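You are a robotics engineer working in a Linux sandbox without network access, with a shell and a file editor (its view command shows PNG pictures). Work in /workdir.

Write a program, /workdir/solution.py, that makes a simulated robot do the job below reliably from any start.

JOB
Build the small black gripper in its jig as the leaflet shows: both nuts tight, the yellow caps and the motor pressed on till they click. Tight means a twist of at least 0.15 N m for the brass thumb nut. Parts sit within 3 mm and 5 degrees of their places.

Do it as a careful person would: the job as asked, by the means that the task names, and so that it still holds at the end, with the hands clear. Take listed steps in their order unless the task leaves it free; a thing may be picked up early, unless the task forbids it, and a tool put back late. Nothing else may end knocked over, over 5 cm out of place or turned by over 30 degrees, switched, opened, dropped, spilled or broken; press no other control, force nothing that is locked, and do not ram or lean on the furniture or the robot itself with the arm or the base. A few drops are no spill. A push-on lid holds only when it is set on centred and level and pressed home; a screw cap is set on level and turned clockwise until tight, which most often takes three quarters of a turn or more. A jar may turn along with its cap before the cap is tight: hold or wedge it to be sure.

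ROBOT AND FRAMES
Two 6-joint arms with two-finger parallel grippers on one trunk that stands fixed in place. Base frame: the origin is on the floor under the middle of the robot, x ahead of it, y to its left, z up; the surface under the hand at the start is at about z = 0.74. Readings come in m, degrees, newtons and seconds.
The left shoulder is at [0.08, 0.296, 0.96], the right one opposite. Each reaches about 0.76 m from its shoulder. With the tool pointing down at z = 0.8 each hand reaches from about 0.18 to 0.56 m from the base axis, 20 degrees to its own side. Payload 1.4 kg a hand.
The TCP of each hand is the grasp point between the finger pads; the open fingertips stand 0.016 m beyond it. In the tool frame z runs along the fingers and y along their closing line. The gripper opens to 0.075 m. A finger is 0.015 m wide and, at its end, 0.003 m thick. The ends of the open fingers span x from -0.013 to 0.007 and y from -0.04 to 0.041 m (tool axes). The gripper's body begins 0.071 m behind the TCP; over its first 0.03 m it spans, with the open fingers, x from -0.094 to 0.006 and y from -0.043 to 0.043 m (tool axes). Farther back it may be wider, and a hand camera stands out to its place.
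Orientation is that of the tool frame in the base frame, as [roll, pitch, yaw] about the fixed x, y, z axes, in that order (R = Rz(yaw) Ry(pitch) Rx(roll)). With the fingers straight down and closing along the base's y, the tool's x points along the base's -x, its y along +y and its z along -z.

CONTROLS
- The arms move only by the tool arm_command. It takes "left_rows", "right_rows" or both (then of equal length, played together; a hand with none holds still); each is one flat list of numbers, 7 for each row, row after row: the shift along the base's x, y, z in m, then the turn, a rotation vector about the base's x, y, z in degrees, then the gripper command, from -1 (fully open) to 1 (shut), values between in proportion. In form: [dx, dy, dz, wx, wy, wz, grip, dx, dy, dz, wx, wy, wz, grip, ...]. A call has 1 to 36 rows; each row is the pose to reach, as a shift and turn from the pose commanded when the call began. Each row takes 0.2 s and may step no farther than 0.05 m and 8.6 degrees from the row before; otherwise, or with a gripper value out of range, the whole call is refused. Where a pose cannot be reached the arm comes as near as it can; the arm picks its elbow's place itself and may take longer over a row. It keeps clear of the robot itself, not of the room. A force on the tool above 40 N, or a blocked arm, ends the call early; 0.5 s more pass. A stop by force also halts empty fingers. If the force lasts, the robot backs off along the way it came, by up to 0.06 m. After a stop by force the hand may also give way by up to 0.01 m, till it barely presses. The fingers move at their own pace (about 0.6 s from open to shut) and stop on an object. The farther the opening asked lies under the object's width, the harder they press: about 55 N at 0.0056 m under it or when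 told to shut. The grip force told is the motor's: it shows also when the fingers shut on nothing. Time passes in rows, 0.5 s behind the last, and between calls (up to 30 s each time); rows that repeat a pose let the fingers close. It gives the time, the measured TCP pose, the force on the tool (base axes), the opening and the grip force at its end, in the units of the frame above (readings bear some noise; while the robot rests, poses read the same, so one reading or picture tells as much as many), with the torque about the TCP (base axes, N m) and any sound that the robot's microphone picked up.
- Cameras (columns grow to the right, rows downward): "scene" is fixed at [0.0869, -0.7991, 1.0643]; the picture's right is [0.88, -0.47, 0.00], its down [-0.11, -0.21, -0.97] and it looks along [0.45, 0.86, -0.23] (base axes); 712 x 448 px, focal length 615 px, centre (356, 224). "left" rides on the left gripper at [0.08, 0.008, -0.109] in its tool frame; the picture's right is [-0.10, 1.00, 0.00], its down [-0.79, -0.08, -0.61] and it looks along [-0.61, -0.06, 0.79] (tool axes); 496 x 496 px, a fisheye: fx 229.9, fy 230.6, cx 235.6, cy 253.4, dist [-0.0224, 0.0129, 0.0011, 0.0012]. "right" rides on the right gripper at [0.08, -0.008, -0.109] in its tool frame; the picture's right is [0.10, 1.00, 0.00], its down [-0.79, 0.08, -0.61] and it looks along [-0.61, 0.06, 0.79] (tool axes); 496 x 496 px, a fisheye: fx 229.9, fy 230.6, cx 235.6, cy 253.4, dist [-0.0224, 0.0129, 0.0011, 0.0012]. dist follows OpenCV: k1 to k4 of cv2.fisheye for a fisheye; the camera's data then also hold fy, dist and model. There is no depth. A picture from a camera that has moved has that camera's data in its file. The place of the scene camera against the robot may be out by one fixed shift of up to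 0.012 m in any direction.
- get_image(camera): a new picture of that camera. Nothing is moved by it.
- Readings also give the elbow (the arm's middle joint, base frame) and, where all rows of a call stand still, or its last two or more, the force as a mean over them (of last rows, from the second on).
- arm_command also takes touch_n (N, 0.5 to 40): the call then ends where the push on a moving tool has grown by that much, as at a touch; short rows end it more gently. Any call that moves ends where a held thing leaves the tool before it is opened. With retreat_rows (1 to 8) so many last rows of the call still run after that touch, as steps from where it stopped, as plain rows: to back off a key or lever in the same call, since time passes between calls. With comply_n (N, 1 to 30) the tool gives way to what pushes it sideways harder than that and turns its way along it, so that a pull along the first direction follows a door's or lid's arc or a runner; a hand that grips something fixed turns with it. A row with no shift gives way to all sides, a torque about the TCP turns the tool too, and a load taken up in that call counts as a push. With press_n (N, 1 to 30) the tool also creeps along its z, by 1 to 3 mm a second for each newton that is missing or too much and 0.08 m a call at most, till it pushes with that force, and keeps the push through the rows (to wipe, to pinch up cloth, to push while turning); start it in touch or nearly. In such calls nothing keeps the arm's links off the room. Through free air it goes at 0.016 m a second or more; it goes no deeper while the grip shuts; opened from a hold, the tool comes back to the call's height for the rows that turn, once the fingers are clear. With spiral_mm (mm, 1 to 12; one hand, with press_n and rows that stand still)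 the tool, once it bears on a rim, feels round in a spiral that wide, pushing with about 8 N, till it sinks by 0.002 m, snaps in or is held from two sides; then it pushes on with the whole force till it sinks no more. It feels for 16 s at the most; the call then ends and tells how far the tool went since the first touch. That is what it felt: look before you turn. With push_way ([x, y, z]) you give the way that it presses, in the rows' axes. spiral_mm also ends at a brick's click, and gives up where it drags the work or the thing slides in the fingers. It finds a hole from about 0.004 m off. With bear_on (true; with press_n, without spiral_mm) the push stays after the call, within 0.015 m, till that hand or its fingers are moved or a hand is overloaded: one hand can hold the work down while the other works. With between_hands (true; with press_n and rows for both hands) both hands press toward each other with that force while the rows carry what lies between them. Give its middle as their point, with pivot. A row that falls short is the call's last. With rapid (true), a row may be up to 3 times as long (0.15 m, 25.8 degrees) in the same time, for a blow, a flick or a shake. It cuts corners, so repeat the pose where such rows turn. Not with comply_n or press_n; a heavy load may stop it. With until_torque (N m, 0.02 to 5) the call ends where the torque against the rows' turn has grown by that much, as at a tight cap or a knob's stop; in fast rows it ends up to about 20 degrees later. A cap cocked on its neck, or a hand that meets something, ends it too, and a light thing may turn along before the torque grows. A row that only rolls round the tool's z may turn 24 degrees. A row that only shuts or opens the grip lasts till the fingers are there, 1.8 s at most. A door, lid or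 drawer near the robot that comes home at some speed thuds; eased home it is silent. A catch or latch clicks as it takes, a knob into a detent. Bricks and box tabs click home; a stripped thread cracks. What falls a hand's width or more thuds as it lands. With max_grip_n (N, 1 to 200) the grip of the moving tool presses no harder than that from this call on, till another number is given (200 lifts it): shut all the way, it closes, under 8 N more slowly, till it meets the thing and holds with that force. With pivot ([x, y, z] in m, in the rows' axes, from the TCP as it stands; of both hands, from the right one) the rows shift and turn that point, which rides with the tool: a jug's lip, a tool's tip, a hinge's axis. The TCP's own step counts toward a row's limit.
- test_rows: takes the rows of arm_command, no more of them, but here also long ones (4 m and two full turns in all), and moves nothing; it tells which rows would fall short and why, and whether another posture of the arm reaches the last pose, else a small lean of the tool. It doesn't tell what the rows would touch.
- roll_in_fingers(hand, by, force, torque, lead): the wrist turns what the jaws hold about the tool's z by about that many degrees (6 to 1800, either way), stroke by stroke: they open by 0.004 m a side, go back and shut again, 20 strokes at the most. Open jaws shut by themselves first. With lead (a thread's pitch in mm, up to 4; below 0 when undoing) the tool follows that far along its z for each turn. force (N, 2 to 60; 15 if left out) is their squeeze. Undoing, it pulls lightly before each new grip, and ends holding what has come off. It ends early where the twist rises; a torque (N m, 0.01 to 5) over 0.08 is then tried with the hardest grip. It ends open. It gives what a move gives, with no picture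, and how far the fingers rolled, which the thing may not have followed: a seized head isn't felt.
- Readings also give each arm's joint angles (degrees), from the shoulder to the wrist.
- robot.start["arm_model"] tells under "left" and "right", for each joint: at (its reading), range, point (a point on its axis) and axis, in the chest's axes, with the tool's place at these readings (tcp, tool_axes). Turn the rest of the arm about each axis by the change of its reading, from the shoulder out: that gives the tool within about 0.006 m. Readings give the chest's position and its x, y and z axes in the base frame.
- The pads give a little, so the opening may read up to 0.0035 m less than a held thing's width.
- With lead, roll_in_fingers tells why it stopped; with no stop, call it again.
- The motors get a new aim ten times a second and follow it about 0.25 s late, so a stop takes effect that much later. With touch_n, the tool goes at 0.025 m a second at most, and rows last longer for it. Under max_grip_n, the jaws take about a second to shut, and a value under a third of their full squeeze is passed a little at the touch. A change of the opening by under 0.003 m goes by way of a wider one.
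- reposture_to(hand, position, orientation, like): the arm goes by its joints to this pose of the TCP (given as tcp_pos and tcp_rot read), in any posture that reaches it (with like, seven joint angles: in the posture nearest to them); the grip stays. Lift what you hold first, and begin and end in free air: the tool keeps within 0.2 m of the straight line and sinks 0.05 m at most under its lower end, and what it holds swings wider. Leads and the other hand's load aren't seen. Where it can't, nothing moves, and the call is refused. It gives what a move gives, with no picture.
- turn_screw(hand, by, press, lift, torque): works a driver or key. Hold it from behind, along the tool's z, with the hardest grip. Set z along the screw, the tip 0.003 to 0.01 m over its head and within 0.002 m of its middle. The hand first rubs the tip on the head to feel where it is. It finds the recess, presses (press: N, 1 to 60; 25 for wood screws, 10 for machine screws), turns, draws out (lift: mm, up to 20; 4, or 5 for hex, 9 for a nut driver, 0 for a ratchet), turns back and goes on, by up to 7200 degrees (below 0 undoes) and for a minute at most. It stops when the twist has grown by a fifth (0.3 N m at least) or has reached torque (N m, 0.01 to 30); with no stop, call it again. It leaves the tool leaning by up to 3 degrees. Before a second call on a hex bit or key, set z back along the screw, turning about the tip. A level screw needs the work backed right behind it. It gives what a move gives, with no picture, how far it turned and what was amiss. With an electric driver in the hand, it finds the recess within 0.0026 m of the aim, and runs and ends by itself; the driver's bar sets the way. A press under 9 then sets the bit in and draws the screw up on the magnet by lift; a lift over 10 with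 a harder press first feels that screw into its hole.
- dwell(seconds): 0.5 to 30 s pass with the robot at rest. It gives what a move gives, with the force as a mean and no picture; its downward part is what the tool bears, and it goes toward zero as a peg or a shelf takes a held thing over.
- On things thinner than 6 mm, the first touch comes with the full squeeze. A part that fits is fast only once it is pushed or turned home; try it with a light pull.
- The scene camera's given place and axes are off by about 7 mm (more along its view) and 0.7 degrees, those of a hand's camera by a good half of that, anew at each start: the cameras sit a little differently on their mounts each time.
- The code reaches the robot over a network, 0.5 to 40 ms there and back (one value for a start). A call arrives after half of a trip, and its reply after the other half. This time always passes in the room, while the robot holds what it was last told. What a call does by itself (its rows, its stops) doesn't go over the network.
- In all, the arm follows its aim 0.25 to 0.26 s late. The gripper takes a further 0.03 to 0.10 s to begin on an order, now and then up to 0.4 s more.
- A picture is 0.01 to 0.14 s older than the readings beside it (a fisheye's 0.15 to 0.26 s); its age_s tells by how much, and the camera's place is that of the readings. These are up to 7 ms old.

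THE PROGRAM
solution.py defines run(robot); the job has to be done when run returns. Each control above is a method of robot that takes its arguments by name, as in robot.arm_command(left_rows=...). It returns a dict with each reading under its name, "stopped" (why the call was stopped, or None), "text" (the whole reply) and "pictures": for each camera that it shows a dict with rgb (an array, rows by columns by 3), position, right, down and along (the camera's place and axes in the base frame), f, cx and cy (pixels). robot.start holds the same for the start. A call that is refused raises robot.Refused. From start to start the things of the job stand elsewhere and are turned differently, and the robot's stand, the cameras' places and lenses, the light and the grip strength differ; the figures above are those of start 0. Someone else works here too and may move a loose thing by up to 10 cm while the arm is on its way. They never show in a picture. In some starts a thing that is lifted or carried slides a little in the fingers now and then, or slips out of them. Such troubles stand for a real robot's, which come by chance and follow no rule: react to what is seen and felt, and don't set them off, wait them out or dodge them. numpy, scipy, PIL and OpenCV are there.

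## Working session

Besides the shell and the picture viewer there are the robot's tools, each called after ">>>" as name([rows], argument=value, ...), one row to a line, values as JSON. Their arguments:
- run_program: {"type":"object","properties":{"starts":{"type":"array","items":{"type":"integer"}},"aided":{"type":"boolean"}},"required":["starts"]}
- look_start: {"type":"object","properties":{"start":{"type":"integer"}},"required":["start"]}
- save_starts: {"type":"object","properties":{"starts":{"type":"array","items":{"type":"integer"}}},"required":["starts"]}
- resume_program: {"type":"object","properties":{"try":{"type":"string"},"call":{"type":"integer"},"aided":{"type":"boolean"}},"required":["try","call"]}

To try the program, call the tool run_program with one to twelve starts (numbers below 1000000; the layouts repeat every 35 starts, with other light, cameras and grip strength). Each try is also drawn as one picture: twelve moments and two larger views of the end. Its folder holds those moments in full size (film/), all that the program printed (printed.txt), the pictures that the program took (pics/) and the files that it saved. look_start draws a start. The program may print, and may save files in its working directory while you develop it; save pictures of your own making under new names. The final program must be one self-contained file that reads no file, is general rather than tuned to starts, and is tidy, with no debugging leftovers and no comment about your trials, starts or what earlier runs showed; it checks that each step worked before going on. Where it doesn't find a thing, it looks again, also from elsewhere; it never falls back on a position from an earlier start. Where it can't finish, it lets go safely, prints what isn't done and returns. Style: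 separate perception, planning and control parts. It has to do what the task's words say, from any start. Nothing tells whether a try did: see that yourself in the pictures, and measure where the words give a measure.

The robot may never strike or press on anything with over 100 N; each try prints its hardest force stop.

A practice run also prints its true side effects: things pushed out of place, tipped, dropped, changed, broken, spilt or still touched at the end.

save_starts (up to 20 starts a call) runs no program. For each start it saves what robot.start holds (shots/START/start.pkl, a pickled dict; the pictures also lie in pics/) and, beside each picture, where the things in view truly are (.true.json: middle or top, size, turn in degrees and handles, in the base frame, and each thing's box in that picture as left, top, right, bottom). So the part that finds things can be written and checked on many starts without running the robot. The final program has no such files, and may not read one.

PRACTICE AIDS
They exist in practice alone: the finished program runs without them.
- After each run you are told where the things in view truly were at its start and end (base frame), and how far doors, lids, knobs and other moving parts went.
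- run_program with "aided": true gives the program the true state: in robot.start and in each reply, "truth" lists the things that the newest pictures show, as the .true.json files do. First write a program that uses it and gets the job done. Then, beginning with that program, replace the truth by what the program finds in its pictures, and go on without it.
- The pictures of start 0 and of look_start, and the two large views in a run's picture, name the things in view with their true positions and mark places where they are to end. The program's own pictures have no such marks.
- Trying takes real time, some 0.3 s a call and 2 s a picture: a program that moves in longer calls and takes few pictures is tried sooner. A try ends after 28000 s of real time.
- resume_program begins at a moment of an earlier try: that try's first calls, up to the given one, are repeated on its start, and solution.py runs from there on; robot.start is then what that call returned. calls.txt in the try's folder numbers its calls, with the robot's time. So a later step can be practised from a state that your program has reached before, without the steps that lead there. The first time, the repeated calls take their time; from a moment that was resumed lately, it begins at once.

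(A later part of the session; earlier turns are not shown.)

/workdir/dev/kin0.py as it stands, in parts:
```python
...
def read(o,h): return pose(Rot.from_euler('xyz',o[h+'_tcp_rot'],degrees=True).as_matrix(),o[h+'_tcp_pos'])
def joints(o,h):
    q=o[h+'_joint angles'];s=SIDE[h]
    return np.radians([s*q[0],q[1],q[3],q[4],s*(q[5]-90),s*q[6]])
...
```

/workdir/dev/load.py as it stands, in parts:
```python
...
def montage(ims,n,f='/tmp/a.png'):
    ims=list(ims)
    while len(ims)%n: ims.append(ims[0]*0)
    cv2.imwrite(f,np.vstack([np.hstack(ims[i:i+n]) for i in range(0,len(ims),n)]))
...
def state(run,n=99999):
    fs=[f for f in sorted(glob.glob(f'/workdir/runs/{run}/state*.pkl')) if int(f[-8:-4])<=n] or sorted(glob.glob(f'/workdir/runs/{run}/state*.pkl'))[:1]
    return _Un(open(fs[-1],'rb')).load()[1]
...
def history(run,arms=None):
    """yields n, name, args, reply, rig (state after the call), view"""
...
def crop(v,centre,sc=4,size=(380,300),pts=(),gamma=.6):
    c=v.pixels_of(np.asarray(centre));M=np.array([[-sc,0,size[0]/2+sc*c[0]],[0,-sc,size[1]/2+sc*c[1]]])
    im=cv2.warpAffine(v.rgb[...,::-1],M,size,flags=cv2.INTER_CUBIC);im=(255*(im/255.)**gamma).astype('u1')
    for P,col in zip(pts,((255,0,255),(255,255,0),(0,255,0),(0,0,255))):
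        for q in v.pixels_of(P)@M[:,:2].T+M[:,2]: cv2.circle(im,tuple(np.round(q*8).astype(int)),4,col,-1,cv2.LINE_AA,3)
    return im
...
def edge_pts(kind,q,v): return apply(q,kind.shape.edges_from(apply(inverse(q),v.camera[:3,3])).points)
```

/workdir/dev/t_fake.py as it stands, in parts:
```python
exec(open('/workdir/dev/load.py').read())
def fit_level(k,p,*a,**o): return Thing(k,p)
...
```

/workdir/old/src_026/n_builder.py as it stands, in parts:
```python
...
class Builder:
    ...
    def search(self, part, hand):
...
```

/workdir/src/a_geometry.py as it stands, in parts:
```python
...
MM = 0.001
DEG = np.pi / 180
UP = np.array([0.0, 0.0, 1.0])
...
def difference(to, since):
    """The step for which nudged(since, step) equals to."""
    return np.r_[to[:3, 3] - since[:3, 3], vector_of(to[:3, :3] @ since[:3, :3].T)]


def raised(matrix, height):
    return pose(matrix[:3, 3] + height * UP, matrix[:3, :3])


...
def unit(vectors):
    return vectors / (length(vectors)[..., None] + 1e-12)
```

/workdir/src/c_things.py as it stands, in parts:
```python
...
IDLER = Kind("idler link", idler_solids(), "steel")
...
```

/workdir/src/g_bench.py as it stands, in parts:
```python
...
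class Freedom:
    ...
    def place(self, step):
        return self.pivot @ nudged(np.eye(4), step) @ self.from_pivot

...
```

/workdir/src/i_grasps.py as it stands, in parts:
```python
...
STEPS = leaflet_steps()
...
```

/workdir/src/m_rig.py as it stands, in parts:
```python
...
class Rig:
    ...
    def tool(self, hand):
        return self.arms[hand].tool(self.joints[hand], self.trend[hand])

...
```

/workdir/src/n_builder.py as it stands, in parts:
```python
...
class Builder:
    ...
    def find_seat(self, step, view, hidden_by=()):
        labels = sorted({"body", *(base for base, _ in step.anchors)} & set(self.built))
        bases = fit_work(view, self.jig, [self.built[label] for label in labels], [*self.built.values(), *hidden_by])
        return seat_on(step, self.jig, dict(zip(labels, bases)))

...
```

View /workdir/runs/032_start118/film.png

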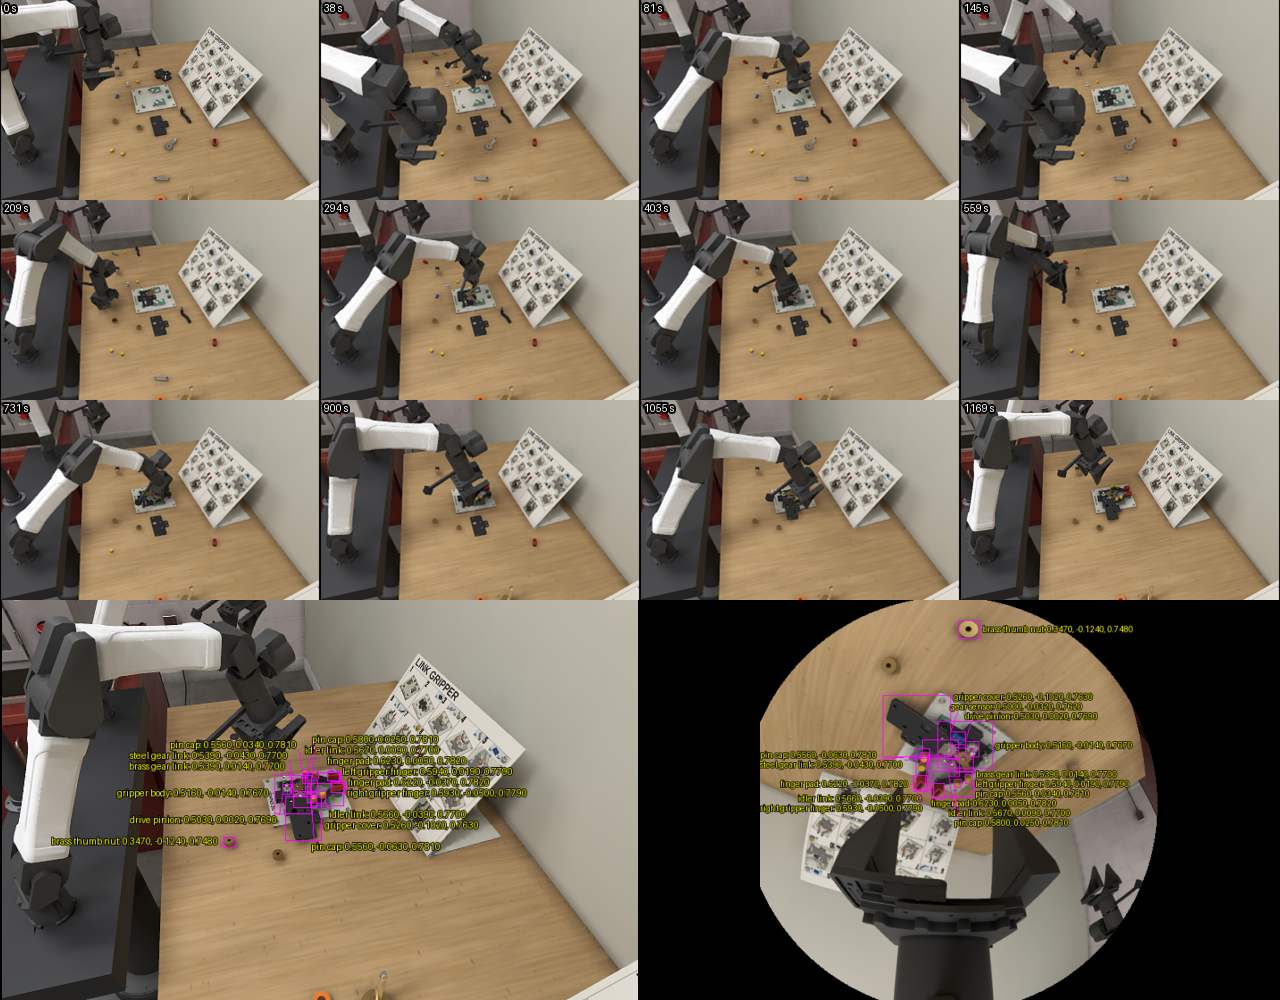

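```bash
cd /workdir && for d in runs/0[123][0-9]_*; do n=$(grep -c "slipped" $d/log.txt 2>/dev/null); if [ "${n:-0}" != 0 ]; then echo -n "$d: "; awk '/ == /{lab=$3" "$4; c0=$1} / shut /{s=$1} /slipped/{printf "%s(%d,+%d) ", lab,$1,$1-s}' $d/log.txt; echo; fi; done; ls -d runs/02[4-9]_* runs/03* | wc -l; cat src/m_rig.py; sed -n 1,95p src/f_detect.py
```

```text
runs/024_start0: left nut(0,+-498) left nut(0,+-498) 
runs/024_start36: right nut(0,+-675) right nut(0,+-675) 
runs/024_start37: left nut(0,+-579) left nut(0,+-579) 
runs/024_start42: left nut(0,+-591) left nut(0,+-591) 
runs/024_start47: left nut(0,+-546) left nut(0,+-546) 
runs/024_start50: left nut(0,+-857) left nut(0,+-857) 
runs/024_start51: right nut(0,+-1130) right nut(0,+-1130) 
runs/024_start52: left nut(0,+-566) left nut(0,+-566) 
runs/025_start36: (0,+0) (0,+0) 
runs/026_start75: cover left(683,+1) 
runs/026_start79: left gear(99,+2) cover right(564,+2) 
runs/028_start87: left gear(82,+1) 
runs/030_start87: min(sides_of(kind), key=lambda(0,+-77) min(sides_of(kind), key=lambda(0,+-77) 
runs/032_start118: cover right(650,+1) cover right(677,+2) 
49
# ======================================================================================
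# Control: moving the arms
# ======================================================================================


class Setback(Exception):
    """A step did not work out this time."""


class Lost(Setback):
    """A part is not where it was thought to be."""


class Moved(Setback):
    """A part has been found elsewhere, so that the plan for it no longer holds."""


class GivenUp(Exception):
    """The job cannot be finished."""


def within_reach(joints):
    if not np.isfinite(joints).all():
        raise Setback("a pose is out of reach")
    return joints


class Rig:
    """The robot's two arms, driven in true poses."""

    ROW_SHIFT, ROW_TURN = 0.04, 7.5 * DEG
    FRICTION = np.array([0.13, 0.42, 0.17, 0.14, 0.17, 0.18]) * DEG
    JITTER = np.array([0.12, 0.6, 1.5, 1.5, 0.5, 0.5]) * DEG

    def __init__(self, robot):
        self.robot, self.reading = robot, robot.start
        self.arms = {hand: Arm(hand, robot.start["chest position"]) for hand in HANDS}
        self.aim = {hand: self._read_pose(hand) for hand in HANDS}
        self.joints = {hand: self.arms[hand].backward(self.aim[hand]) for hand in HANDS}
        self.trend = {hand: np.zeros(6) for hand in HANDS}
        self.grip = {hand: FULL_OPENING for hand in HANDS}
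        self.lag = {hand: np.zeros(6) for hand in HANDS}
        self.heard = []

    def _read_pose(self, hand):
        turn = Rotation.from_euler("xyz", self.reading[hand + "_tcp_rot"], degrees=True)
        return pose(self.reading[hand + "_tcp_pos"], turn.as_matrix())

    def tool(self, hand):
        return self.arms[hand].tool(self.joints[hand], self.trend[hand])

    def opening(self, hand):
        return self.reading[hand + "_gripper_width"]

    def twist(self, hand, point):
        """The torque on the tool about the vertical through the point."""
        lever = self.tool(hand)[:3, 3] - point
        return self.reading[hand + "_moment"][2] + np.cross(lever, self.reading[hand + "_wrist_force"])[2]

    def has_heard(self, sound):
        return any(sound in line for line in self.heard)

    def _note(self, reading):
        self.reading = reading
        for hand, arm in self.arms.items():
            joints = arm.backward(self._read_pose(hand))
            self.trend[hand] = np.clip(self.trend[hand] + (joints - self.joints[hand]) / (0.25 * DEG), -1, 1)
            self.joints[hand] = joints
        self.heard += [line for line in reading["text"].splitlines() if line.startswith("heard")]

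    def look(self, hand):
        """A picture of the hand's camera. It is older than the readings, so the arm first has to come to rest."""
        for _ in range(4):
            before = self.tool(hand)
            self._note(self.robot.dwell(seconds=0.5))
            if length(difference(self.tool(hand), before)[:3]) < 2 * MM:
                break
        picture = self.robot.get_image(camera=hand)["pictures"][hand]
        return View(picture, self.arms[hand], self.joints[hand], self.trend[hand], self.opening(hand))

    def play(self, routes):
        """Sends routes of motor angles, one row each. Returns False if the robot cut them short."""
        count = max(len(route) for route in routes.values())
        for first in range(0, count, 36):
            rows, aims = {}, {}
            for hand, route in routes.items():
                poses = [self.arms[hand].forward(route[min(i, len(route) - 1)]) for i in range(first, min(first + 36, count))]
                steps = np.array([difference(aim, self.aim[hand]) for aim in poses]) / (1, 1, 1, DEG, DEG, DEG)
                grips = np.full(len(poses), 1 - 2 * self.grip[hand] / FULL_OPENING)
                rows[hand + "_rows"], aims[hand] = np.c_[steps.round(7), grips].ravel().tolist(), poses[-1]
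            try:
                self._note(self.robot.arm_command(**rows))
            except self.robot.Refused as refusal:
                raise Setback("the robot refused a move") from refusal
            if self.reading["stopped"] or "out of reach" in self.reading["text"]:
                self.aim.update({hand: self._read_pose(hand) for hand in routes})
                if "left the tool" in self.reading["text"]:
                    raise Lost("the part slipped out of the fingers")
                return False
            self.aim.update(aims)
        return True

    def paced(self, hand, waypoints, speed=1.0):
        """Rows that run through the motor angles from the present aim, easing in and out."""
        arm = self.arms[hand]
        corners = within_reach([arm.backward(self.aim[hand]), *waypoints])
        path = np.vstack([np.linspace(start, end, int(abs(end - start).max() / (3 * DEG)) + 2)[:-1]
                          for start, end in zip(corners, corners[1:])] + [corners[-1]])
        poses = [arm.forward(joints) for joints in path]
        steps = np.array([difference(after, before) for before, after in zip(poses, poses[1:])])
        times = np.maximum(length(steps[:, :3]) / self.ROW_SHIFT, length(steps[:, 3:]) / self.ROW_TURN) / speed
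        times = np.r_[0, np.cumsum(times + 1e-9)]
        rates = np.r_[0.5, np.ones(max(0, int(np.ceil(times[-1] - 1.3)))), 0.6, 0.2] if times[-1] > 0.4 else np.ones(1)
        moments = np.cumsum(rates) / rates.sum() * times[-1]
        return np.stack([np.interp(moments, times, angles) for angles in path.T], 1)

    def follow(self, waypoints, speed=1.0, rest=1):
        """Moves each hand through its true poses and lets it come to rest."""
        routes = {hand: self.paced(hand, self.arms[hand].joints_for(np.array(poses)), speed)
                  for hand, poses in waypoints.items()}
        if not self.play({hand: np.vstack([route] + [route[-1]] * rest) for hand, route in routes.items()}):
            raise Setback("a move was cut short")

    def aim_for(self, hand, goals):
        """The motor angles to ask for, given the joints' friction and how they lately lagged."""
        joints = self.arms[hand].joints_for(goals) + self.trend[hand] * self.arms[hand].errors[17:]
        return within_reach(joints) + self.lag[hand] + self.FRICTION * np.tanh((joints - self.joints[hand]) / self.JITTER)

    def ease(self, hand, goal, speed, learn=0.0):
        """A fine move to a true pose. Returns the step that is left; learn tells how much to note it."""
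        if self.play({hand: self.paced(hand, [self.aim_for(hand, goal)], speed)}):
            wanted, reached = self.arms[hand].joints_for(np.array([goal, self.tool(hand)]))
            self.lag[hand] += learn * np.nan_to_num((wanted - reached) / max(1, abs(wanted - reached).max() / (2 * DEG)))
        return difference(goal, self.tool(hand))

    def lift(self, hand, start, height, speed):
        """Goes straight up from the start by the height, or as far as the arm reaches."""
        tools = np.array([raised(start, share * height) for share in (0.25, 0.5, 0.75, 1)])
        for tool in tools[self.arms[hand].leeway(tools) > 0][-1:]:
            self.ease(hand, tool, speed)

    def settle(self, hand, goal):
        """Creeps up on a true pose against the joints' friction."""
        for _ in range(4):
            error = self.ease(hand, goal, 0.08, 0.5)
            if abs(error[2]) < 0.8 * MM and length(error[:2]) < 2 * MM:
                break

    def relax(self, hand):
        """Takes the strain out of the arm, leaving it where it is."""
        self.play({hand: self.paced(hand, [self.joints[hand]], 0.4)})

    def set_grip(self, hand, opening):
        """Opens or shuts the fingers, with the arm at ease where it is."""
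        self.grip[hand] = opening
        self.play({hand: [self.joints[hand]] * 4})


# ======================================================================================
# Perception: finding the loose parts on the table
# ======================================================================================

# Colours against the table's, as logarithms: brightness, red over green, blue over green.
# Each range has the lowest and the highest values that count in full; brass may glint.
TONES = {
    "black": [((-2.5, -0.35, 0.05), (-0.55, -0.03, 0.5))],
    "steel": [((-0.3, -0.3, 0.16), (0.9, -0.09, 0.5))],
    "brass": [((-0.6, -0.12, -0.35), (0.6, 0.12, -0.125)), ((0.25, -0.15, -0.2), (0.8, -0.05, -0.03))],
    "white": [((0.0, -0.3, 0.15), (0.9, -0.09, 0.5))],
    "yellow": [((-0.3, -0.12, -1.8), (0.6, 0.1, -0.42))],
    "red": [((-2.0, 0.3, -0.05), (-0.3, 1.5, 0.5))],
    "blue": [((-1.2, -1.2, 0.55), (0.1, -0.33, 1.5))],
}
WHOLE_TABLE = Grid((0.16, -0.7), (0.86, 0.7), 2 * MM)
TONE_SOFTNESS = np.array([0.22, 0.08, 0.09], np.float32)


class TopView:
    """Several views laid flat on the table, in colours that are relative to the table's own."""

    def __init__(self, views, grid, height=5 * MM):
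        self.views, self.grid = views, grid
        points = grid.points(height)
        tones, weights = np.zeros(grid.shape + (3,), np.float32), np.zeros(grid.shape, np.float32)
        for view in views:
            pixels = view.pixels_of(points)
            rays = view.camera[:3, 3] - points
            weight = sample(view.free_pixels(), pixels) * (rays[..., 2] / np.sum(rays ** 2, -1)) ** 8
            tones += weight[..., None] * sample(table_tones(view), pixels)
            weights += weight
        self.tones = tones / np.maximum(weights, 1)[..., None]

    def evidence(self, tone):
        gaps = [(np.maximum(low - self.tones, self.tones - high) / TONE_SOFTNESS).max(-1) for low, high in np.float32(TONES[tone])]
        return np.clip(1 - np.min(gaps, 0), 0, 1)

    def candidates(self, kind, most):
        """The poses where the kind's outline best matches its colour, as (match, pose)."""
        evidence, peaks = self.evidence(kind.tone), []
        for yaw, pattern in outline_patterns(kind, self.grid.cell):
            match = cv2.filter2D(evidence, -1, pattern, borderType=cv2.BORDER_CONSTANT)
            tops = (match > 0.25) & (match == cv2.dilate(match, np.ones((9, 9))))
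            peaks += [(value, *place, yaw) for value, place in zip(match[tops], self.grid.places[tops])]
        chosen = []
        for value, x, y, yaw in sorted(peaks, reverse=True):
            if len(chosen) < most and not any(np.hypot(x - other[1], y - other[2]) < 15 * MM
                                              and abs(wrapped(yaw - other[3], kind.period or 1)) < 50 * DEG for other in chosen):
                chosen.append((value, x, y, yaw))
        return [(value, flat_pose(x, y, TABLE, yaw) @ pose(-kind.shape.middle * (1, 1, 0))) for value, x, y, yaw in chosen]


@functools.lru_cache(maxsize=3)
def table_tones(view):
    """The picture in tones that are zero on the bare table."""
    red, green, blue = np.moveaxis(np.log(view.rgb + np.float32(12)), -1, 0)
    tones = np.dstack([green, red - green, blue - green])
    coarse = cv2.resize(tones, None, fx=0.25, fy=0.25, interpolation=cv2.INTER_AREA)
    wood = (view.free_pixels()[2::4, 2::4] > 0) & (coarse[..., 1] - coarse[..., 2] > 0.36)
    table = np.zeros_like(coarse) + np.median(coarse[wood] if wood.any() else coarse.reshape(-1, 3), 0)
    for tolerance in ((0.5, 0.07, 0.09), (0.25, 0.05, 0.06)):
        wood = (length((coarse - table) / tolerance) < 1).astype(np.float32)
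        share = cv2.GaussianBlur(wood, (0, 0), 6)[..., None] + 0.02
        table += cv2.GaussianBlur((coarse - table) * wood[..., None], (0, 0), 6) / share
    return tones - cv2.resize(table, tones.shape[:2])


@functools.lru_cache(maxsize=None)
def outline_patterns(kind, cell):
    """Weights that are positive on the part as seen from above and negative around it, for each turn."""
    reach = cell * np.ceil((kind.shape.radius + 7 * MM) / cell)
    patch = Grid((-reach, -reach), (reach + cell / 2, reach + cell / 2), cell)
    patterns = []
    for yaw in np.linspace(0, kind.period, max(1, round(kind.period * kind.shape.radius / (6 * MM))), endpoint=False):
        inside = kind.shape.height_at(patch.points(0) @ rot_z(yaw) + kind.shape.middle) > 0
        gap = ndimage.distance_transform_edt(~inside) * cell
        around = (gap > 2.5 * MM) & (gap < 7 * MM)
        patterns.append((yaw, np.float32(inside / inside.sum() - around / around.sum())))
    return patterns


def nearest_views(views, point, most):
    def sees(view):
        hand, place = view.own_hand(4 * MM)
        into = inverse(view.camera @ place)
        return view.shows(view.pixels_of(point)) and not hand.hides(apply(into, [point]), apply(into, view.camera[:3, 3]))[0]

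    return sorted(filter(sees, views), key=lambda view: length(view.camera[:3, 3] - point))[:most]


def fit_level(kind, guess, views, span=5 * MM, depth=2 * MM, scatter=1.0):
    """A part that rests on the table near the guess, as the views show it."""
    def sighting(view, i):
        return Sighting(view, kind.shape, lambda x: inverse(view.camera) @ nudged(guess, np.r_[x[:3] + x[i:i + 3], 0, 0, x[3]]),
```

```bash
cd /workdir && cat src/b_shape.py | sed -n 60,228p; sed -n 95,187p src/c_things.py
```

```text
    """Sample points on a thing's edges: place, direction, outward side and material."""

    def __init__(self, points, tangents, outward, materials):
        self.points, self.tangents, self.outward, self.materials = points, tangents, outward, materials

    def __len__(self):
        return len(self.points)

    def __getitem__(self, chosen):
        return Edges(self.points[chosen], self.tangents[chosen], self.outward[chosen], self.materials[chosen])


class Shape:
    """A rigid thing made of solids. It tells which edges a camera sees and what it hides."""

    CELL = 0.25 * MM

    def __init__(self, solids):
        self.solids = solids
        self._sample_edges()
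        self._map_out(np.array([(*corner, z) for solid in solids for corner in solid.outline for z in (solid.bottom, solid.top)]) * MM)

    def _map_out(self, corners):
        """Notes the shape's bounds, its heights as seen from above, and points on its roof and its sole."""
        self.low, self.high = corners.min(0) - (MM, MM, 0), corners.max(0) + (MM, MM, 0)
        self.middle = (self.low + self.high) / 2
        self.radius = length((corners - self.middle)[:, :2]).max()
        self.heights = np.full(np.ceil((self.high - self.low)[:2] / self.CELL).astype(int) + 1, self.low[2] - MM, np.float32)
        self._draw_heights()
        self.roof, self.sole = self._top_points(0.75 * MM), self._top_points(2.5 * MM) * (1, 1, 0)

    def _sample_edges(self):
        """Each sample has the normals of the two faces that meet in it."""
        rows = []
        for solid in self.solids:
            if solid.material is None:
                continue
            material = MATERIALS.index(solid.material)
            for loop in solid.loops():
                sides = np.roll(loop, -1, 0) - loop
                ends = np.cumsum(length(sides))
                along = np.c_[unit(sides), np.zeros(len(loop))]
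                normals = np.cross(along, UP)
                count = round(ends[-1] / solid.spacing)
                for distance in (np.arange(count) + 0.5) * ends[-1] / count:
                    i = np.searchsorted(ends, distance)
                    x, y = loop[i] + sides[i] - (ends[i] - distance) * along[i, :2]
                    rows.append((x, y, solid.top, *along[i], *normals[i], *UP, material))
                    rows.append((x, y, solid.bottom, *along[i], *normals[i], *-UP, material))
                for i in np.flatnonzero(np.cross(np.roll(along, 1, 0), along)[:, 2] > 0):
                    for z in np.arange(solid.bottom + 1, solid.top - 0.9, solid.spacing):
                        rows.append((*loop[i], z, *UP, *normals[i - 1], *normals[i], material))
        rows = np.array(rows)
        self.points, self.tangents = rows[:, :3] * MM, rows[:, 3:6]
        self.faces, self.materials = (rows[:, 6:9], rows[:, 9:12]), rows[:, 12].astype(int)

    def _draw_heights(self):
        for solid in sorted(self.solids, key=lambda solid: solid.top):
            mask = np.zeros(self.heights.shape, np.uint8)
            loops = [(loop * MM - self.low[:2])[:, ::-1] / self.CELL for loop in solid.loops()]
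            cv2.fillPoly(mask, [np.round(loop).astype(np.int32) for loop in loops], 1)
            self.heights[cv2.erode(mask, np.ones((3, 3))) > 0] = solid.top * MM

    def _top_points(self, spacing):
        stride = round(spacing / self.CELL)
        heights = self.heights[::stride, ::stride]
        covered = heights > self.low[2]
        return np.c_[self.low[:2] + np.argwhere(covered) * stride * self.CELL, heights[covered]]

    def _cells(self, points):
        cells = np.round((points[..., :2] - self.low[:2]) / self.CELL).astype(int)
        cells = np.clip(cells, 0, np.array(self.heights.shape) - 1)
        return cells[..., 0], cells[..., 1]

    def height_at(self, points):
        return self.heights[self._cells(points)]

    def bulk(self):
        """Points that fill the space under the roof."""
        return np.vstack([self.roof[self.roof[:, 2] > z] * (1, 1, 0) + z * UP for z in np.arange(0.2 * MM, self.high[2], 0.7 * MM)])

    def stable_faces(self):
        """The outward normals of the faces on which the shape can rest, with its centre's height on each."""
        planes, centre = ConvexHull(self.points).equations, self.bulk().mean(0)
        heights = -(planes[:, :3] @ centre + planes[:, 3])
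        feet = centre + heights[:, None] * planes[:, :3]
        stable = (feet @ planes[:, :3].T + planes[:, 3]).max(1) < 1e-9
        return planes[stable, :3], heights[stable]

    def edges_from(self, eye):
        """The outlines, and the creases round the level faces, that are turned to the eye."""
        first, second = (np.sum((eye - self.points) * face, 1) > 0 for face in self.faces)
        crease = first & second & (abs(self.faces[1][:, 2]) > 0.5)
        outward = np.where(crease[:, None], self.faces[0] - self.faces[1], self.faces[0] + self.faces[1])
        materials = np.where(crease, CREASE_OF[self.materials], self.materials)
        edges = Edges(self.points, self.tangents, outward, materials)
        edges = edges[((first != second) | crease) & (materials >= 0)]
        return edges[~self.hides(edges.points + 0.3 * MM * unit(self._lift(edges)), eye)]

    @staticmethod
    def _lift(edges):
        return np.c_[edges.outward[:, :2], np.abs(edges.outward[:, 2])]

    def hides(self, points, eye):
        """Which of the points (in this thing's frame) are hidden behind it from the eye."""
        rays = eye - points + 1e-9
        bounds = np.sort([(self.low - points) / rays, (self.high - points) / rays], axis=0)
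        enter = np.maximum(bounds[0].max(1), 0.6 * MM / length(rays))
        leave = np.minimum(bounds[1].min(1), 1.0)
        hidden = leave > enter
        if hidden.any():
            span = (leave - enter)[hidden]
            steps = np.linspace(0, 1, int(np.clip((span * length(rays[hidden])).max() / MM, 2, 70)))
            way = points[hidden, None] + (enter[hidden, None] + span[:, None] * steps)[..., None] * rays[hidden, None]
            hidden[hidden] = (self.height_at(way) - 0.2 * MM > way[..., 2]).any(1)
        return hidden


class ToppledShape(Shape):
    """A shape that lies on another of its sides; rest is the pose of its upright frame."""

    CELL = MM

    def __init__(self, upright, rest):
        self.upright, self.rest, self.points = upright, rest, apply(rest, upright.points)
        self._map_out(self.points)

    def _draw_heights(self):
        bulk = np.clip(apply(self.rest, self.upright.bulk()), self.points.min(0), self.points.max(0))
        np.maximum.at(self.heights, self._cells(bulk), bulk[:, 2])

    def edges_from(self, eye):
        edges, turn = self.upright.edges_from(apply(inverse(self.rest), eye)), self.rest[:3, :3]
        return Edges(apply(self.rest, edges.points), edges.tangents @ turn.T, edges.outward @ turn.T, edges.materials)

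    def hides(self, points, eye):
        return self.upright.hides(apply(inverse(self.rest), points), apply(inverse(self.rest), eye))


class Hulls:
    """Convex bodies that stand in a camera's way."""

    def __init__(self, corner_sets, margin):
        self.planes = [np.unique(ConvexHull(corners).equations.round(6), axis=0) for corners in corner_sets]
        self.margin = margin

    def hides(self, points, eye):
        hidden = np.zeros(len(points), bool)
        for planes in self.planes:
            start = points @ planes[:, :3].T + planes[:, 3] - self.margin
            rate = (eye - points) @ planes[:, :3].T + 1e-12
            enter = np.where(rate < 0, -start / rate, 0).max(1)
            leave = np.where(rate > 0, -start / rate, 1).min(1)
            hidden |= np.maximum(enter, 0) < np.minimum(leave, 1)
        return hidden


# For each material, the mix of red, green and blue that falls on leaving it. Bare metal
# mirrors its surroundings, so any change of colour counts there.
EDGE_COLOURS = {
    "black": (-0.45, -0.35, -0.2), "green": (-1.2, 0.6, 0.0), "plate": (-0.95, 0.0, 1.0),
    "red": (0.6, -0.9, 0.0), "blue": (-0.6, 0.0, 0.5), "yellow": (0.2, 0.45, -0.95),
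    "white": (0.0, 0.3, 0.7), "crease": (0.5, 0.5, 0.5), "metal": (0.0, 0.0, 0.0),
}
MATERIALS = list(EDGE_COLOURS)
METAL = MATERIALS.index("metal")
CREASES = {"plate": "crease", "red": "metal", "blue": "metal", "white": "white", "yellow": "metal", "metal": "metal"}
CREASE_OF = np.array([MATERIALS.index(CREASES[name]) if name in CREASES else -1 for name in MATERIALS])

@functools.lru_cache(maxsize=None)
def sides_of(kind):
    """The kind itself, and the ways in which it is likely to lie after a fall."""
    sides = [kind]
    for (x, y, z), height in sorted(zip(*kind.shape.stable_faces()), key=lambda face: face[1]):
        turn = rot_y(np.arctan2(np.hypot(x, y), -z)) @ rot_z(-wrapped(np.arctan2(y, x), kind.period or 1e-9))
        same_upside_down = z > 0.99 and kind in (PAD, SENSOR)
        if height < 24 * MM and not same_upside_down and all(turn[2] @ side.rest[2, :3] < np.cos(20 * DEG) for side in sides):
            sides.append(ToppledKind(kind, turn))
    return sides


class Thing:
    """One thing of a kind, at a pose. A fit tells the extent of its edges in sight, and scores how well they show."""

    def __init__(self, kind, place, score=1.0, extent=0.0):
        self.kind, self.place, self.score, self.extent = kind, place, score, extent

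    @property
    def middle(self):
        return apply(self.place, self.kind.shape.middle)

    @property
    def on_table(self):
        return self.place[2, 3] < TABLE + 5 * MM and tilt_of(self.place) < 3 * DEG

    def overlaps(self, other):
        """Whether the two claim the same patch of the table."""
        small, large = sorted((self, other), key=lambda thing: thing.kind.shape.radius)
        if length(self.middle[:2] - other.middle[:2]) > large.kind.shape.radius + small.kind.shape.radius:
            return False
        heights = large.kind.shape.height_at(apply(inverse(large.place) @ small.place, small.kind.shape.sole))
        return np.mean(heights > large.kind.shape.low[2]) > 0.25


JIG = Kind("jig", jig_solids())
BODY = Kind("body", body_solids(), "black")
BRASS_LINK = Kind("brass gear link", gear_link_solids(), "brass")
STEEL_LINK = Kind("steel gear link", gear_link_solids(), "steel")
IDLER = Kind("idler link", idler_solids(), "steel")
SENSOR = Kind("sensor", [Solid("blue", 0, 8, box(-12, -7, 12, 7, 2), [circle((x, 0), 4.8) for x in (-6, 6)], 0.8)], "blue", 180)
PINION = Kind("pinion", [Solid("white", 0, 7, teeth(10, 7.7, 11.5, 3.0, 1.4, 0), [circle((0, 0), 6)], 0.8),
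                         pin((0, 0), 8, 7, 21.5, "white")], "white", 36)
LEFT_FINGER = Kind("left finger", [solid.mirror() for solid in finger_solids()], "black")
RIGHT_FINGER = Kind("right finger", finger_solids(), "black")
CAP = Kind("cap", [Solid("yellow", 0, 10.3, circle((0, 0), 13.6), [circle((0, 0), 6.5)], 0.8),
                   pin((0, 0), 11.2, 10.3, 12.6)], "yellow", 0)
PAD = Kind("pad", [Solid("red", 0, 16, box(-7.5, -15, 7.5, 15, 1.0), [box(-3.5, -11.4, 3.5, 11.4)])], "red", 180)
COVER = Kind("cover", cover_solids(), "black")
NUT = Kind("nut", [Solid("metal", bottom, top, circle((0, 0), size), [circle((0, 0), 6.5)])
                   for bottom, top, size in ((0, 4.8, 14), (4.8, 15.8, 23.5))], "brass", 0)
MOTOR = Kind("motor", [pin((0, 0), 16, 0, 5.2, None), pin((0, 0), 26.2, 5.2, 43.5), pin((0, 0), 23.3, 43.5, 49.3, "black")],
             "black", 0, shown_at=47)

# A robot finger in the tool's axes, with y counted from its pad: the outline that the hand's
# camera sees, and cross-sections as (z, x of its back, y of its inner face, y of its outer face).
FINGER_OUTLINE = np.array([(6.3, 23.3, -49.8), (6.3, 15.9, -31.8), (6.3, 7.6, -12.0), (6.3, 3.1, 13.2), (5.9, 2.6, 16.0),
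                           (6.0, 0.1, 14.9), (-4.3, -0.2, 14.0), (-20.7, 0.3, -2.4), (-44.3, 2.2, -27.0)]) * MM
FINGER_SECTIONS = np.array([(16, -4, 0, 2.8), (-12, -28, 0.8, 7.6), (-48, -80, 3, 23), (-60, -93, 3.6, 24)]) * MM
FINGER_FRONT = 6.3 * MM
FULL_OPENING = 75 * MM


class OpenFingers:
    """The outline of the fully opened fingers, for locating the hand in its own camera."""

    def __init__(self):
        rows = []
        outwards = [(0, 1, 0)] * 4 + [(0, 0, 1)] + [(0, -1, 0)] * 3
        for side in ((1, 1, 1), (1, -1, 1)):
            for start, end, outward in zip(FINGER_OUTLINE, FINGER_OUTLINE[1:], outwards):
                count = max(2, round(length(end - start) / (1.5 * MM)))
                for share in (np.arange(count) + 0.5) / count:
                    point = start + share * (end - start) + (0, FULL_OPENING / 2, 0)
                    rows.append(np.array([point, unit(end - start), outward]) * side)
        self.edges = Edges(*np.swapaxes(rows, 0, 1), np.full(len(rows), MATERIALS.index("black")))

    def edges_from(self, _eye):
        return self.edges


@functools.lru_cache(maxsize=None)
def hand_hulls(opening_mm, margin=1.5 * MM):
    """The fingers and the gripper's body, as things that block a view."""
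    corner_sets = [list(itertools.product((-0.095, 0.01), (-0.063, 0.063), (-0.09, -0.05))),
                   list(itertools.product((-0.078, -0.01), (-0.034, 0.034), (-0.25, -0.09)))]
    for side in (-1, 1):
        sections = [[(x, side * (opening_mm * MM / 2 + y), z) for x in (back, FINGER_FRONT) for y in faces]
                    for z, back, *faces in FINGER_SECTIONS]
        corner_sets += [lower + upper for lower, upper in zip(sections, sections[1:])]
    return Hulls(corner_sets, margin)
```

```bash
cd /workdir && cat > /tmp/v1.py <<'E'
exec(open('/workdir/dev/load.py').read())
run='032_start30';b=state(run,202);ims=[]
st=STEPS['right idler link']
for n,name,k,o,rig,v in history(run):
    if 221<=n<=237 and name=='arm_command': print(n,(rig.tool('left')[:3,3]-(b.jig.place@st.seat)[:3,3])/MM,o['left_wrist_force'],o['left_gripper_width'])
    if n in(222,225,237):
        c0=v.camera.copy();seat=b.find_seat(st,v);print(n,'cam',difference(v.camera,c0)/U,'view elev',np.degrees(np.arcsin(unit(v.camera[:3,3]-seat[:3,3])[2])),rig.joints['left']/DEG)
        ims+=[crop(v,seat[:3,3]+0.015*UP,4,(500,480)),crop(v,seat[:3,3]+0.015*UP,4,(500,480),[np.vstack([edge_pts(t.kind,t.place,v) for t in (b.jig,b.built['body'])]),edge_pts(IDLER,raised(seat,0.0215 if n==225 else 0.0305 if n==222 else 0),v)])]
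    if n>240: break
montage(ims[::2]+ims[1::2],3)
E
python /tmp/v1.py
```

```text
222 cam [-0.22 -0.06  0.6   0.01 -0.13  0.02] view elev 34.00660415689491 [-34.21  53.8   70.59  24.95   8.87  14.89]
223 [ 4.11 -5.3  40.53] [0.0, 0.4, 0.9] 0.0121
225 cam [-0.19  0.3   0.71 -0.02 -0.09  0.02] view elev 32.46179378514002 [-34.44  54.33  70.98  23.61   8.04  13.54]
226 [ 4.6  -5.49 33.72] [-0.2, -1.0, 1.0] 0.0121
227 [ 6.85 -7.45 21.53] [-2.4, 1.6, 0.0] 0.0121
228 [ 10.01 -10.99  20.42] [-1.2, 0.5, 2.9] 0.0121
229 [ 12.67 -14.66  20.62] [3.0, -1.4, 2.6] 0.0121
230 [ 13.36 -15.57  20.23] [-2.1, 3.4, 5.1] 0.0121
231 [ 13.88 -13.84  17.74] [-1.9, 1.7, 8.3] 0.0121
232 [ 14.94 -15.71  20.28] [4.1, -2.7, 0.8] 0.0121
233 [ 14.32 -15.78  18.97] [-0.2, 0.5, -0.9] 0.0191
234 [ 15.83 -16.57  34.43] [1.9, -1.7, -1.2] 0.0191
235 [ 15.67 -16.73  68.7 ] [-0.2, 0.0, -1.1] 0.0191
237 cam [-0.62  0.26  0.64 -0.03 -0.03 -0.21] view elev 43.655830650713355 [-34.8   54.63  64.3   28.31   7.46  12.91]
```

View /tmp/a.png

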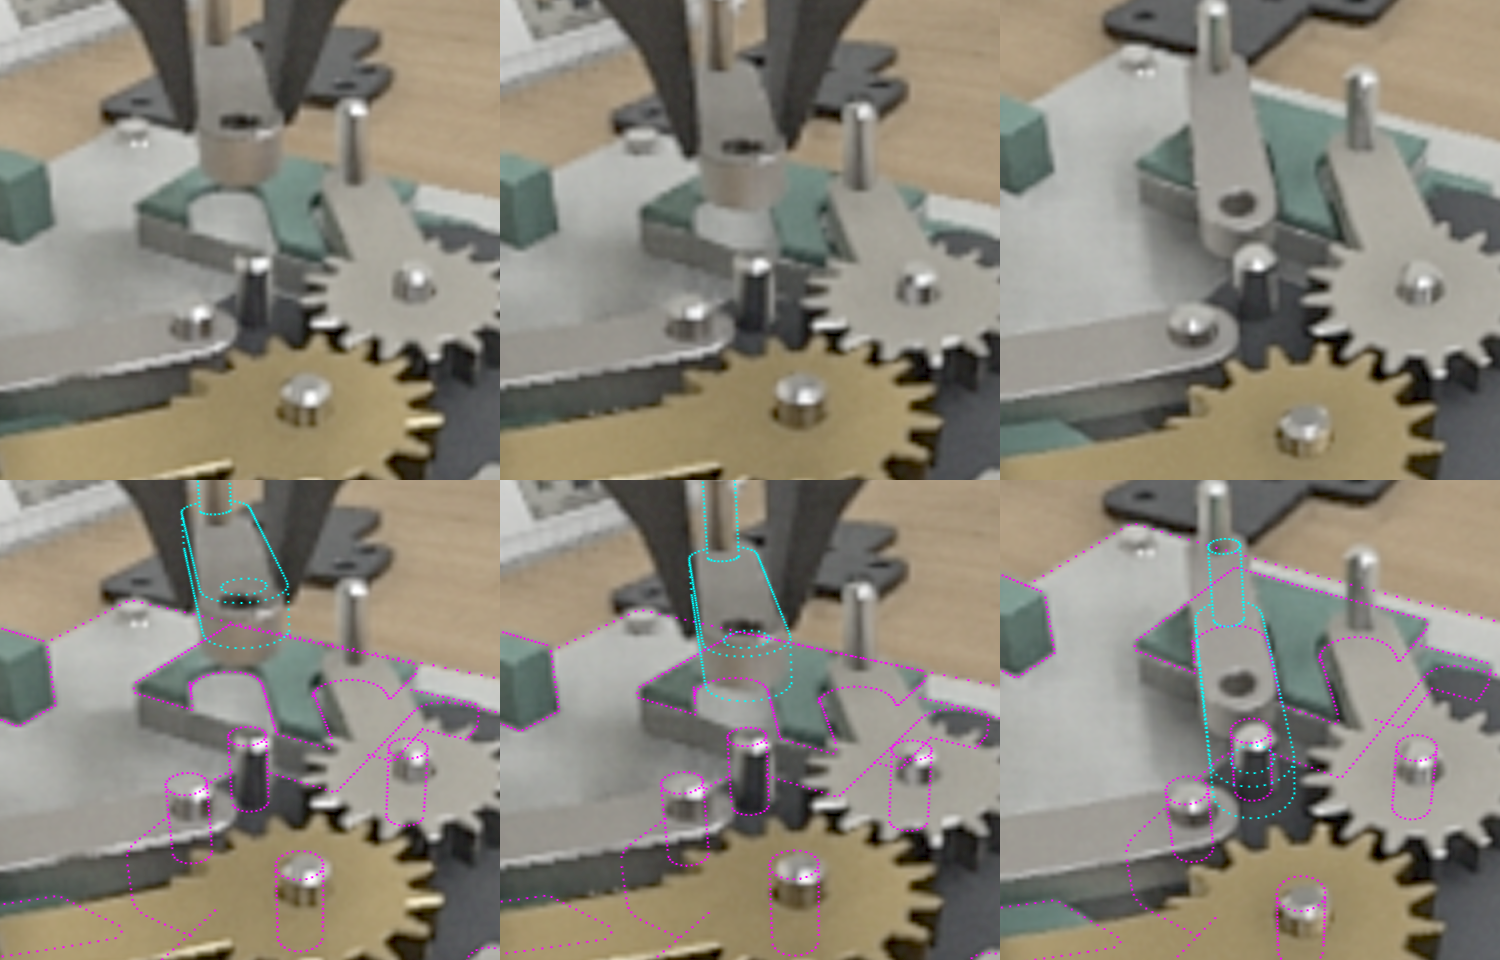

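```bash
cd /workdir && cat > dev/drift.py <<'E'
import glob,re,collections,numpy as np,sys
D=collections.defaultdict(list)
for f in sorted(glob.glob('runs/0[23][0-9]_*/log.txt')):
    run=f.split('/')[1]
    if int(run[:3])<26: continue
    lab='x';g=None;tilt=0
    for l in open(f):
        l=re.sub(' +',' ',l);w=l.split()
        if len(w)<3: continue
        if g is not None and w[1] in('seated','==','setback','SAVED'):
            if k: D[lab.split(' ',1)[-1] if lab.split()[0] in('left','right') else lab].append((round(float(np.hypot(*g)),1),round(float(np.hypot(*(g+first))),1),run[:3]+':'+run[9:],w[0],tilt,k))
            g=None
        if w[1]=='==':
            m=re.search(r'== (.*) (left|right) ([\d.]+) ([-\d.]+)',l);lab=m.group(1);tilt=float(m.group(4))
        if w[1]=='stir':
            v=np.array(re.search(r'\[(.*?)\]',l).group(1).split(),float)[:2]
            if w[2]=='-1.00' and g is not None: g=0.7*g+v;k+=1
            elif float(w[3])>0: first=v
        if w[1]=='peck': g=np.zeros(2);k=0
for k,L in D.items():
    L.sort(reverse=True);print(k,len(L),'pcts',np.percentile([x[0] for x in L],[50,90]).round(1),np.percentile([x[1] for x in L],[50,90,100]).round(1),*[' '.join(map(str,x))+';' for x in L[:3]])
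E
python dev/drift.py; dev/tl 032_start32 150 400 | grep -v "stir\|held\|watch"
```

```text
body 32 pcts [0.4 0.6] [1.1 1.4 2. ] 1.4 0.4 028:87 72 10.0 1; 1.0 1.3 028:82 86 10.0 1; 0.8 1.7 026:78 68 10.0 1;
gear link 63 pcts [0.6 1.5] [0.9 1.6 2.8] 2.4 2.0 026:74 111 30.0 2; 2.4 0.9 028:80 112 35.0 1; 2.1 0.2 026:85 150 40.0 1;
idler link 59 pcts [0.7 1.2] [ 0.9  1.7 12.8] 9.5 12.8 032:30 237 35.0 4; 1.7 1.0 028:89 220 -20.0 1; 1.6 0.9 032:121 254 30.0 1;
sensor 29 pcts [0.5 1. ] [0.9 1.7 2.1] 1.4 1.7 028:83 216 17.0 1; 1.0 1.9 032:122 323 17.0 1; 1.0 0.9 026:74 253 10.0 1;
pinion 36 pcts [0.4 0.9] [0.8 1.4 2. ] 1.0 1.0 028:82 299 10.0 1; 0.9 0.9 026:76 276 30.0 1; 0.9 0.5 026:74 289 10.0 1;
finger 58 pcts [1.  1.9] [0.9 1.8 3.1] 2.4 3.1 026:74 316 10.0 1; 2.4 2.2 026:84 279 17.0 1; 2.1 1.9 026:81 294 17.0 1;
idler cap 38 pcts [ 2.  22.8] [ 2.6 33.1 42.7] 33.4 42.7 032:30 1068 30.0 4; 28.5 34.8 032:30 993 35.0 4; 27.3 33.9 032:30 1104 40.0 4;
pad 56 pcts [1.4 1.8] [1.6 3.3 4.8] 3.3 3.8 026:85 481 40.0 4; 2.8 3.6 028:83 486 45.0 1; 2.7 0.6 026:88 861 30.0 2;
cover 25 pcts [0.8 1.3] [1.2 1.6 2.5] 2.5 1.3 028:80 550 17.0 4; 1.5 1.5 028:77 488 24.0 1; 1.3 0.2 032:31 657 10.0 1;
nut 50 pcts [0.4 0.7] [0.9 1.7 2.2] 1.4 0.7 032:33 631 10.0 1; 1.1 1.0 028:89 627 17.0 1; 1.0 1.9 028:72 714 30.0 1;
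gear cap 28 pcts [0.4 0.9] [0.7 1.5 3.1] 1.2 1.2 026:80 479 35.0 1; 1.1 1.8 032:118 504 24.0 1; 0.9 3.1 026:85 452 40.0 1;
motor 21 pcts [0.8 1.8] [1.3 1.8 2.5] 2.1 2.5 026:88 1218 10.0 2; 1.9 2.1 026:75 1055 10.0 2; 1.8 1.7 032:31 1028 10.0 2;
150 peck [0 0 0] [-1.8 -1.1 2.1]
157 seated [0 -.2 .6 .2 .2 0] .59 True 
158 == left idler link right 13.00 .00 False 3.19
161 hover [-1.2 -.7 -.7 .3] .67
168 shut 12.20 .61
176 == left idler link right 13.00 30.00 True 2.14
179 hover [-.2 .2 -.3 -.4] .72
186 shut 12.00 .64
196 peck [0 0 0] [.2 1.3 2.6]
203 seated [.2 .9 -.9 -.2 -.1 .3] .64 True 
235 NOTE resurvey 0
267 NOTE resurvey 0
299 NOTE resurvey 0
299 Traceback most recent call last:
```

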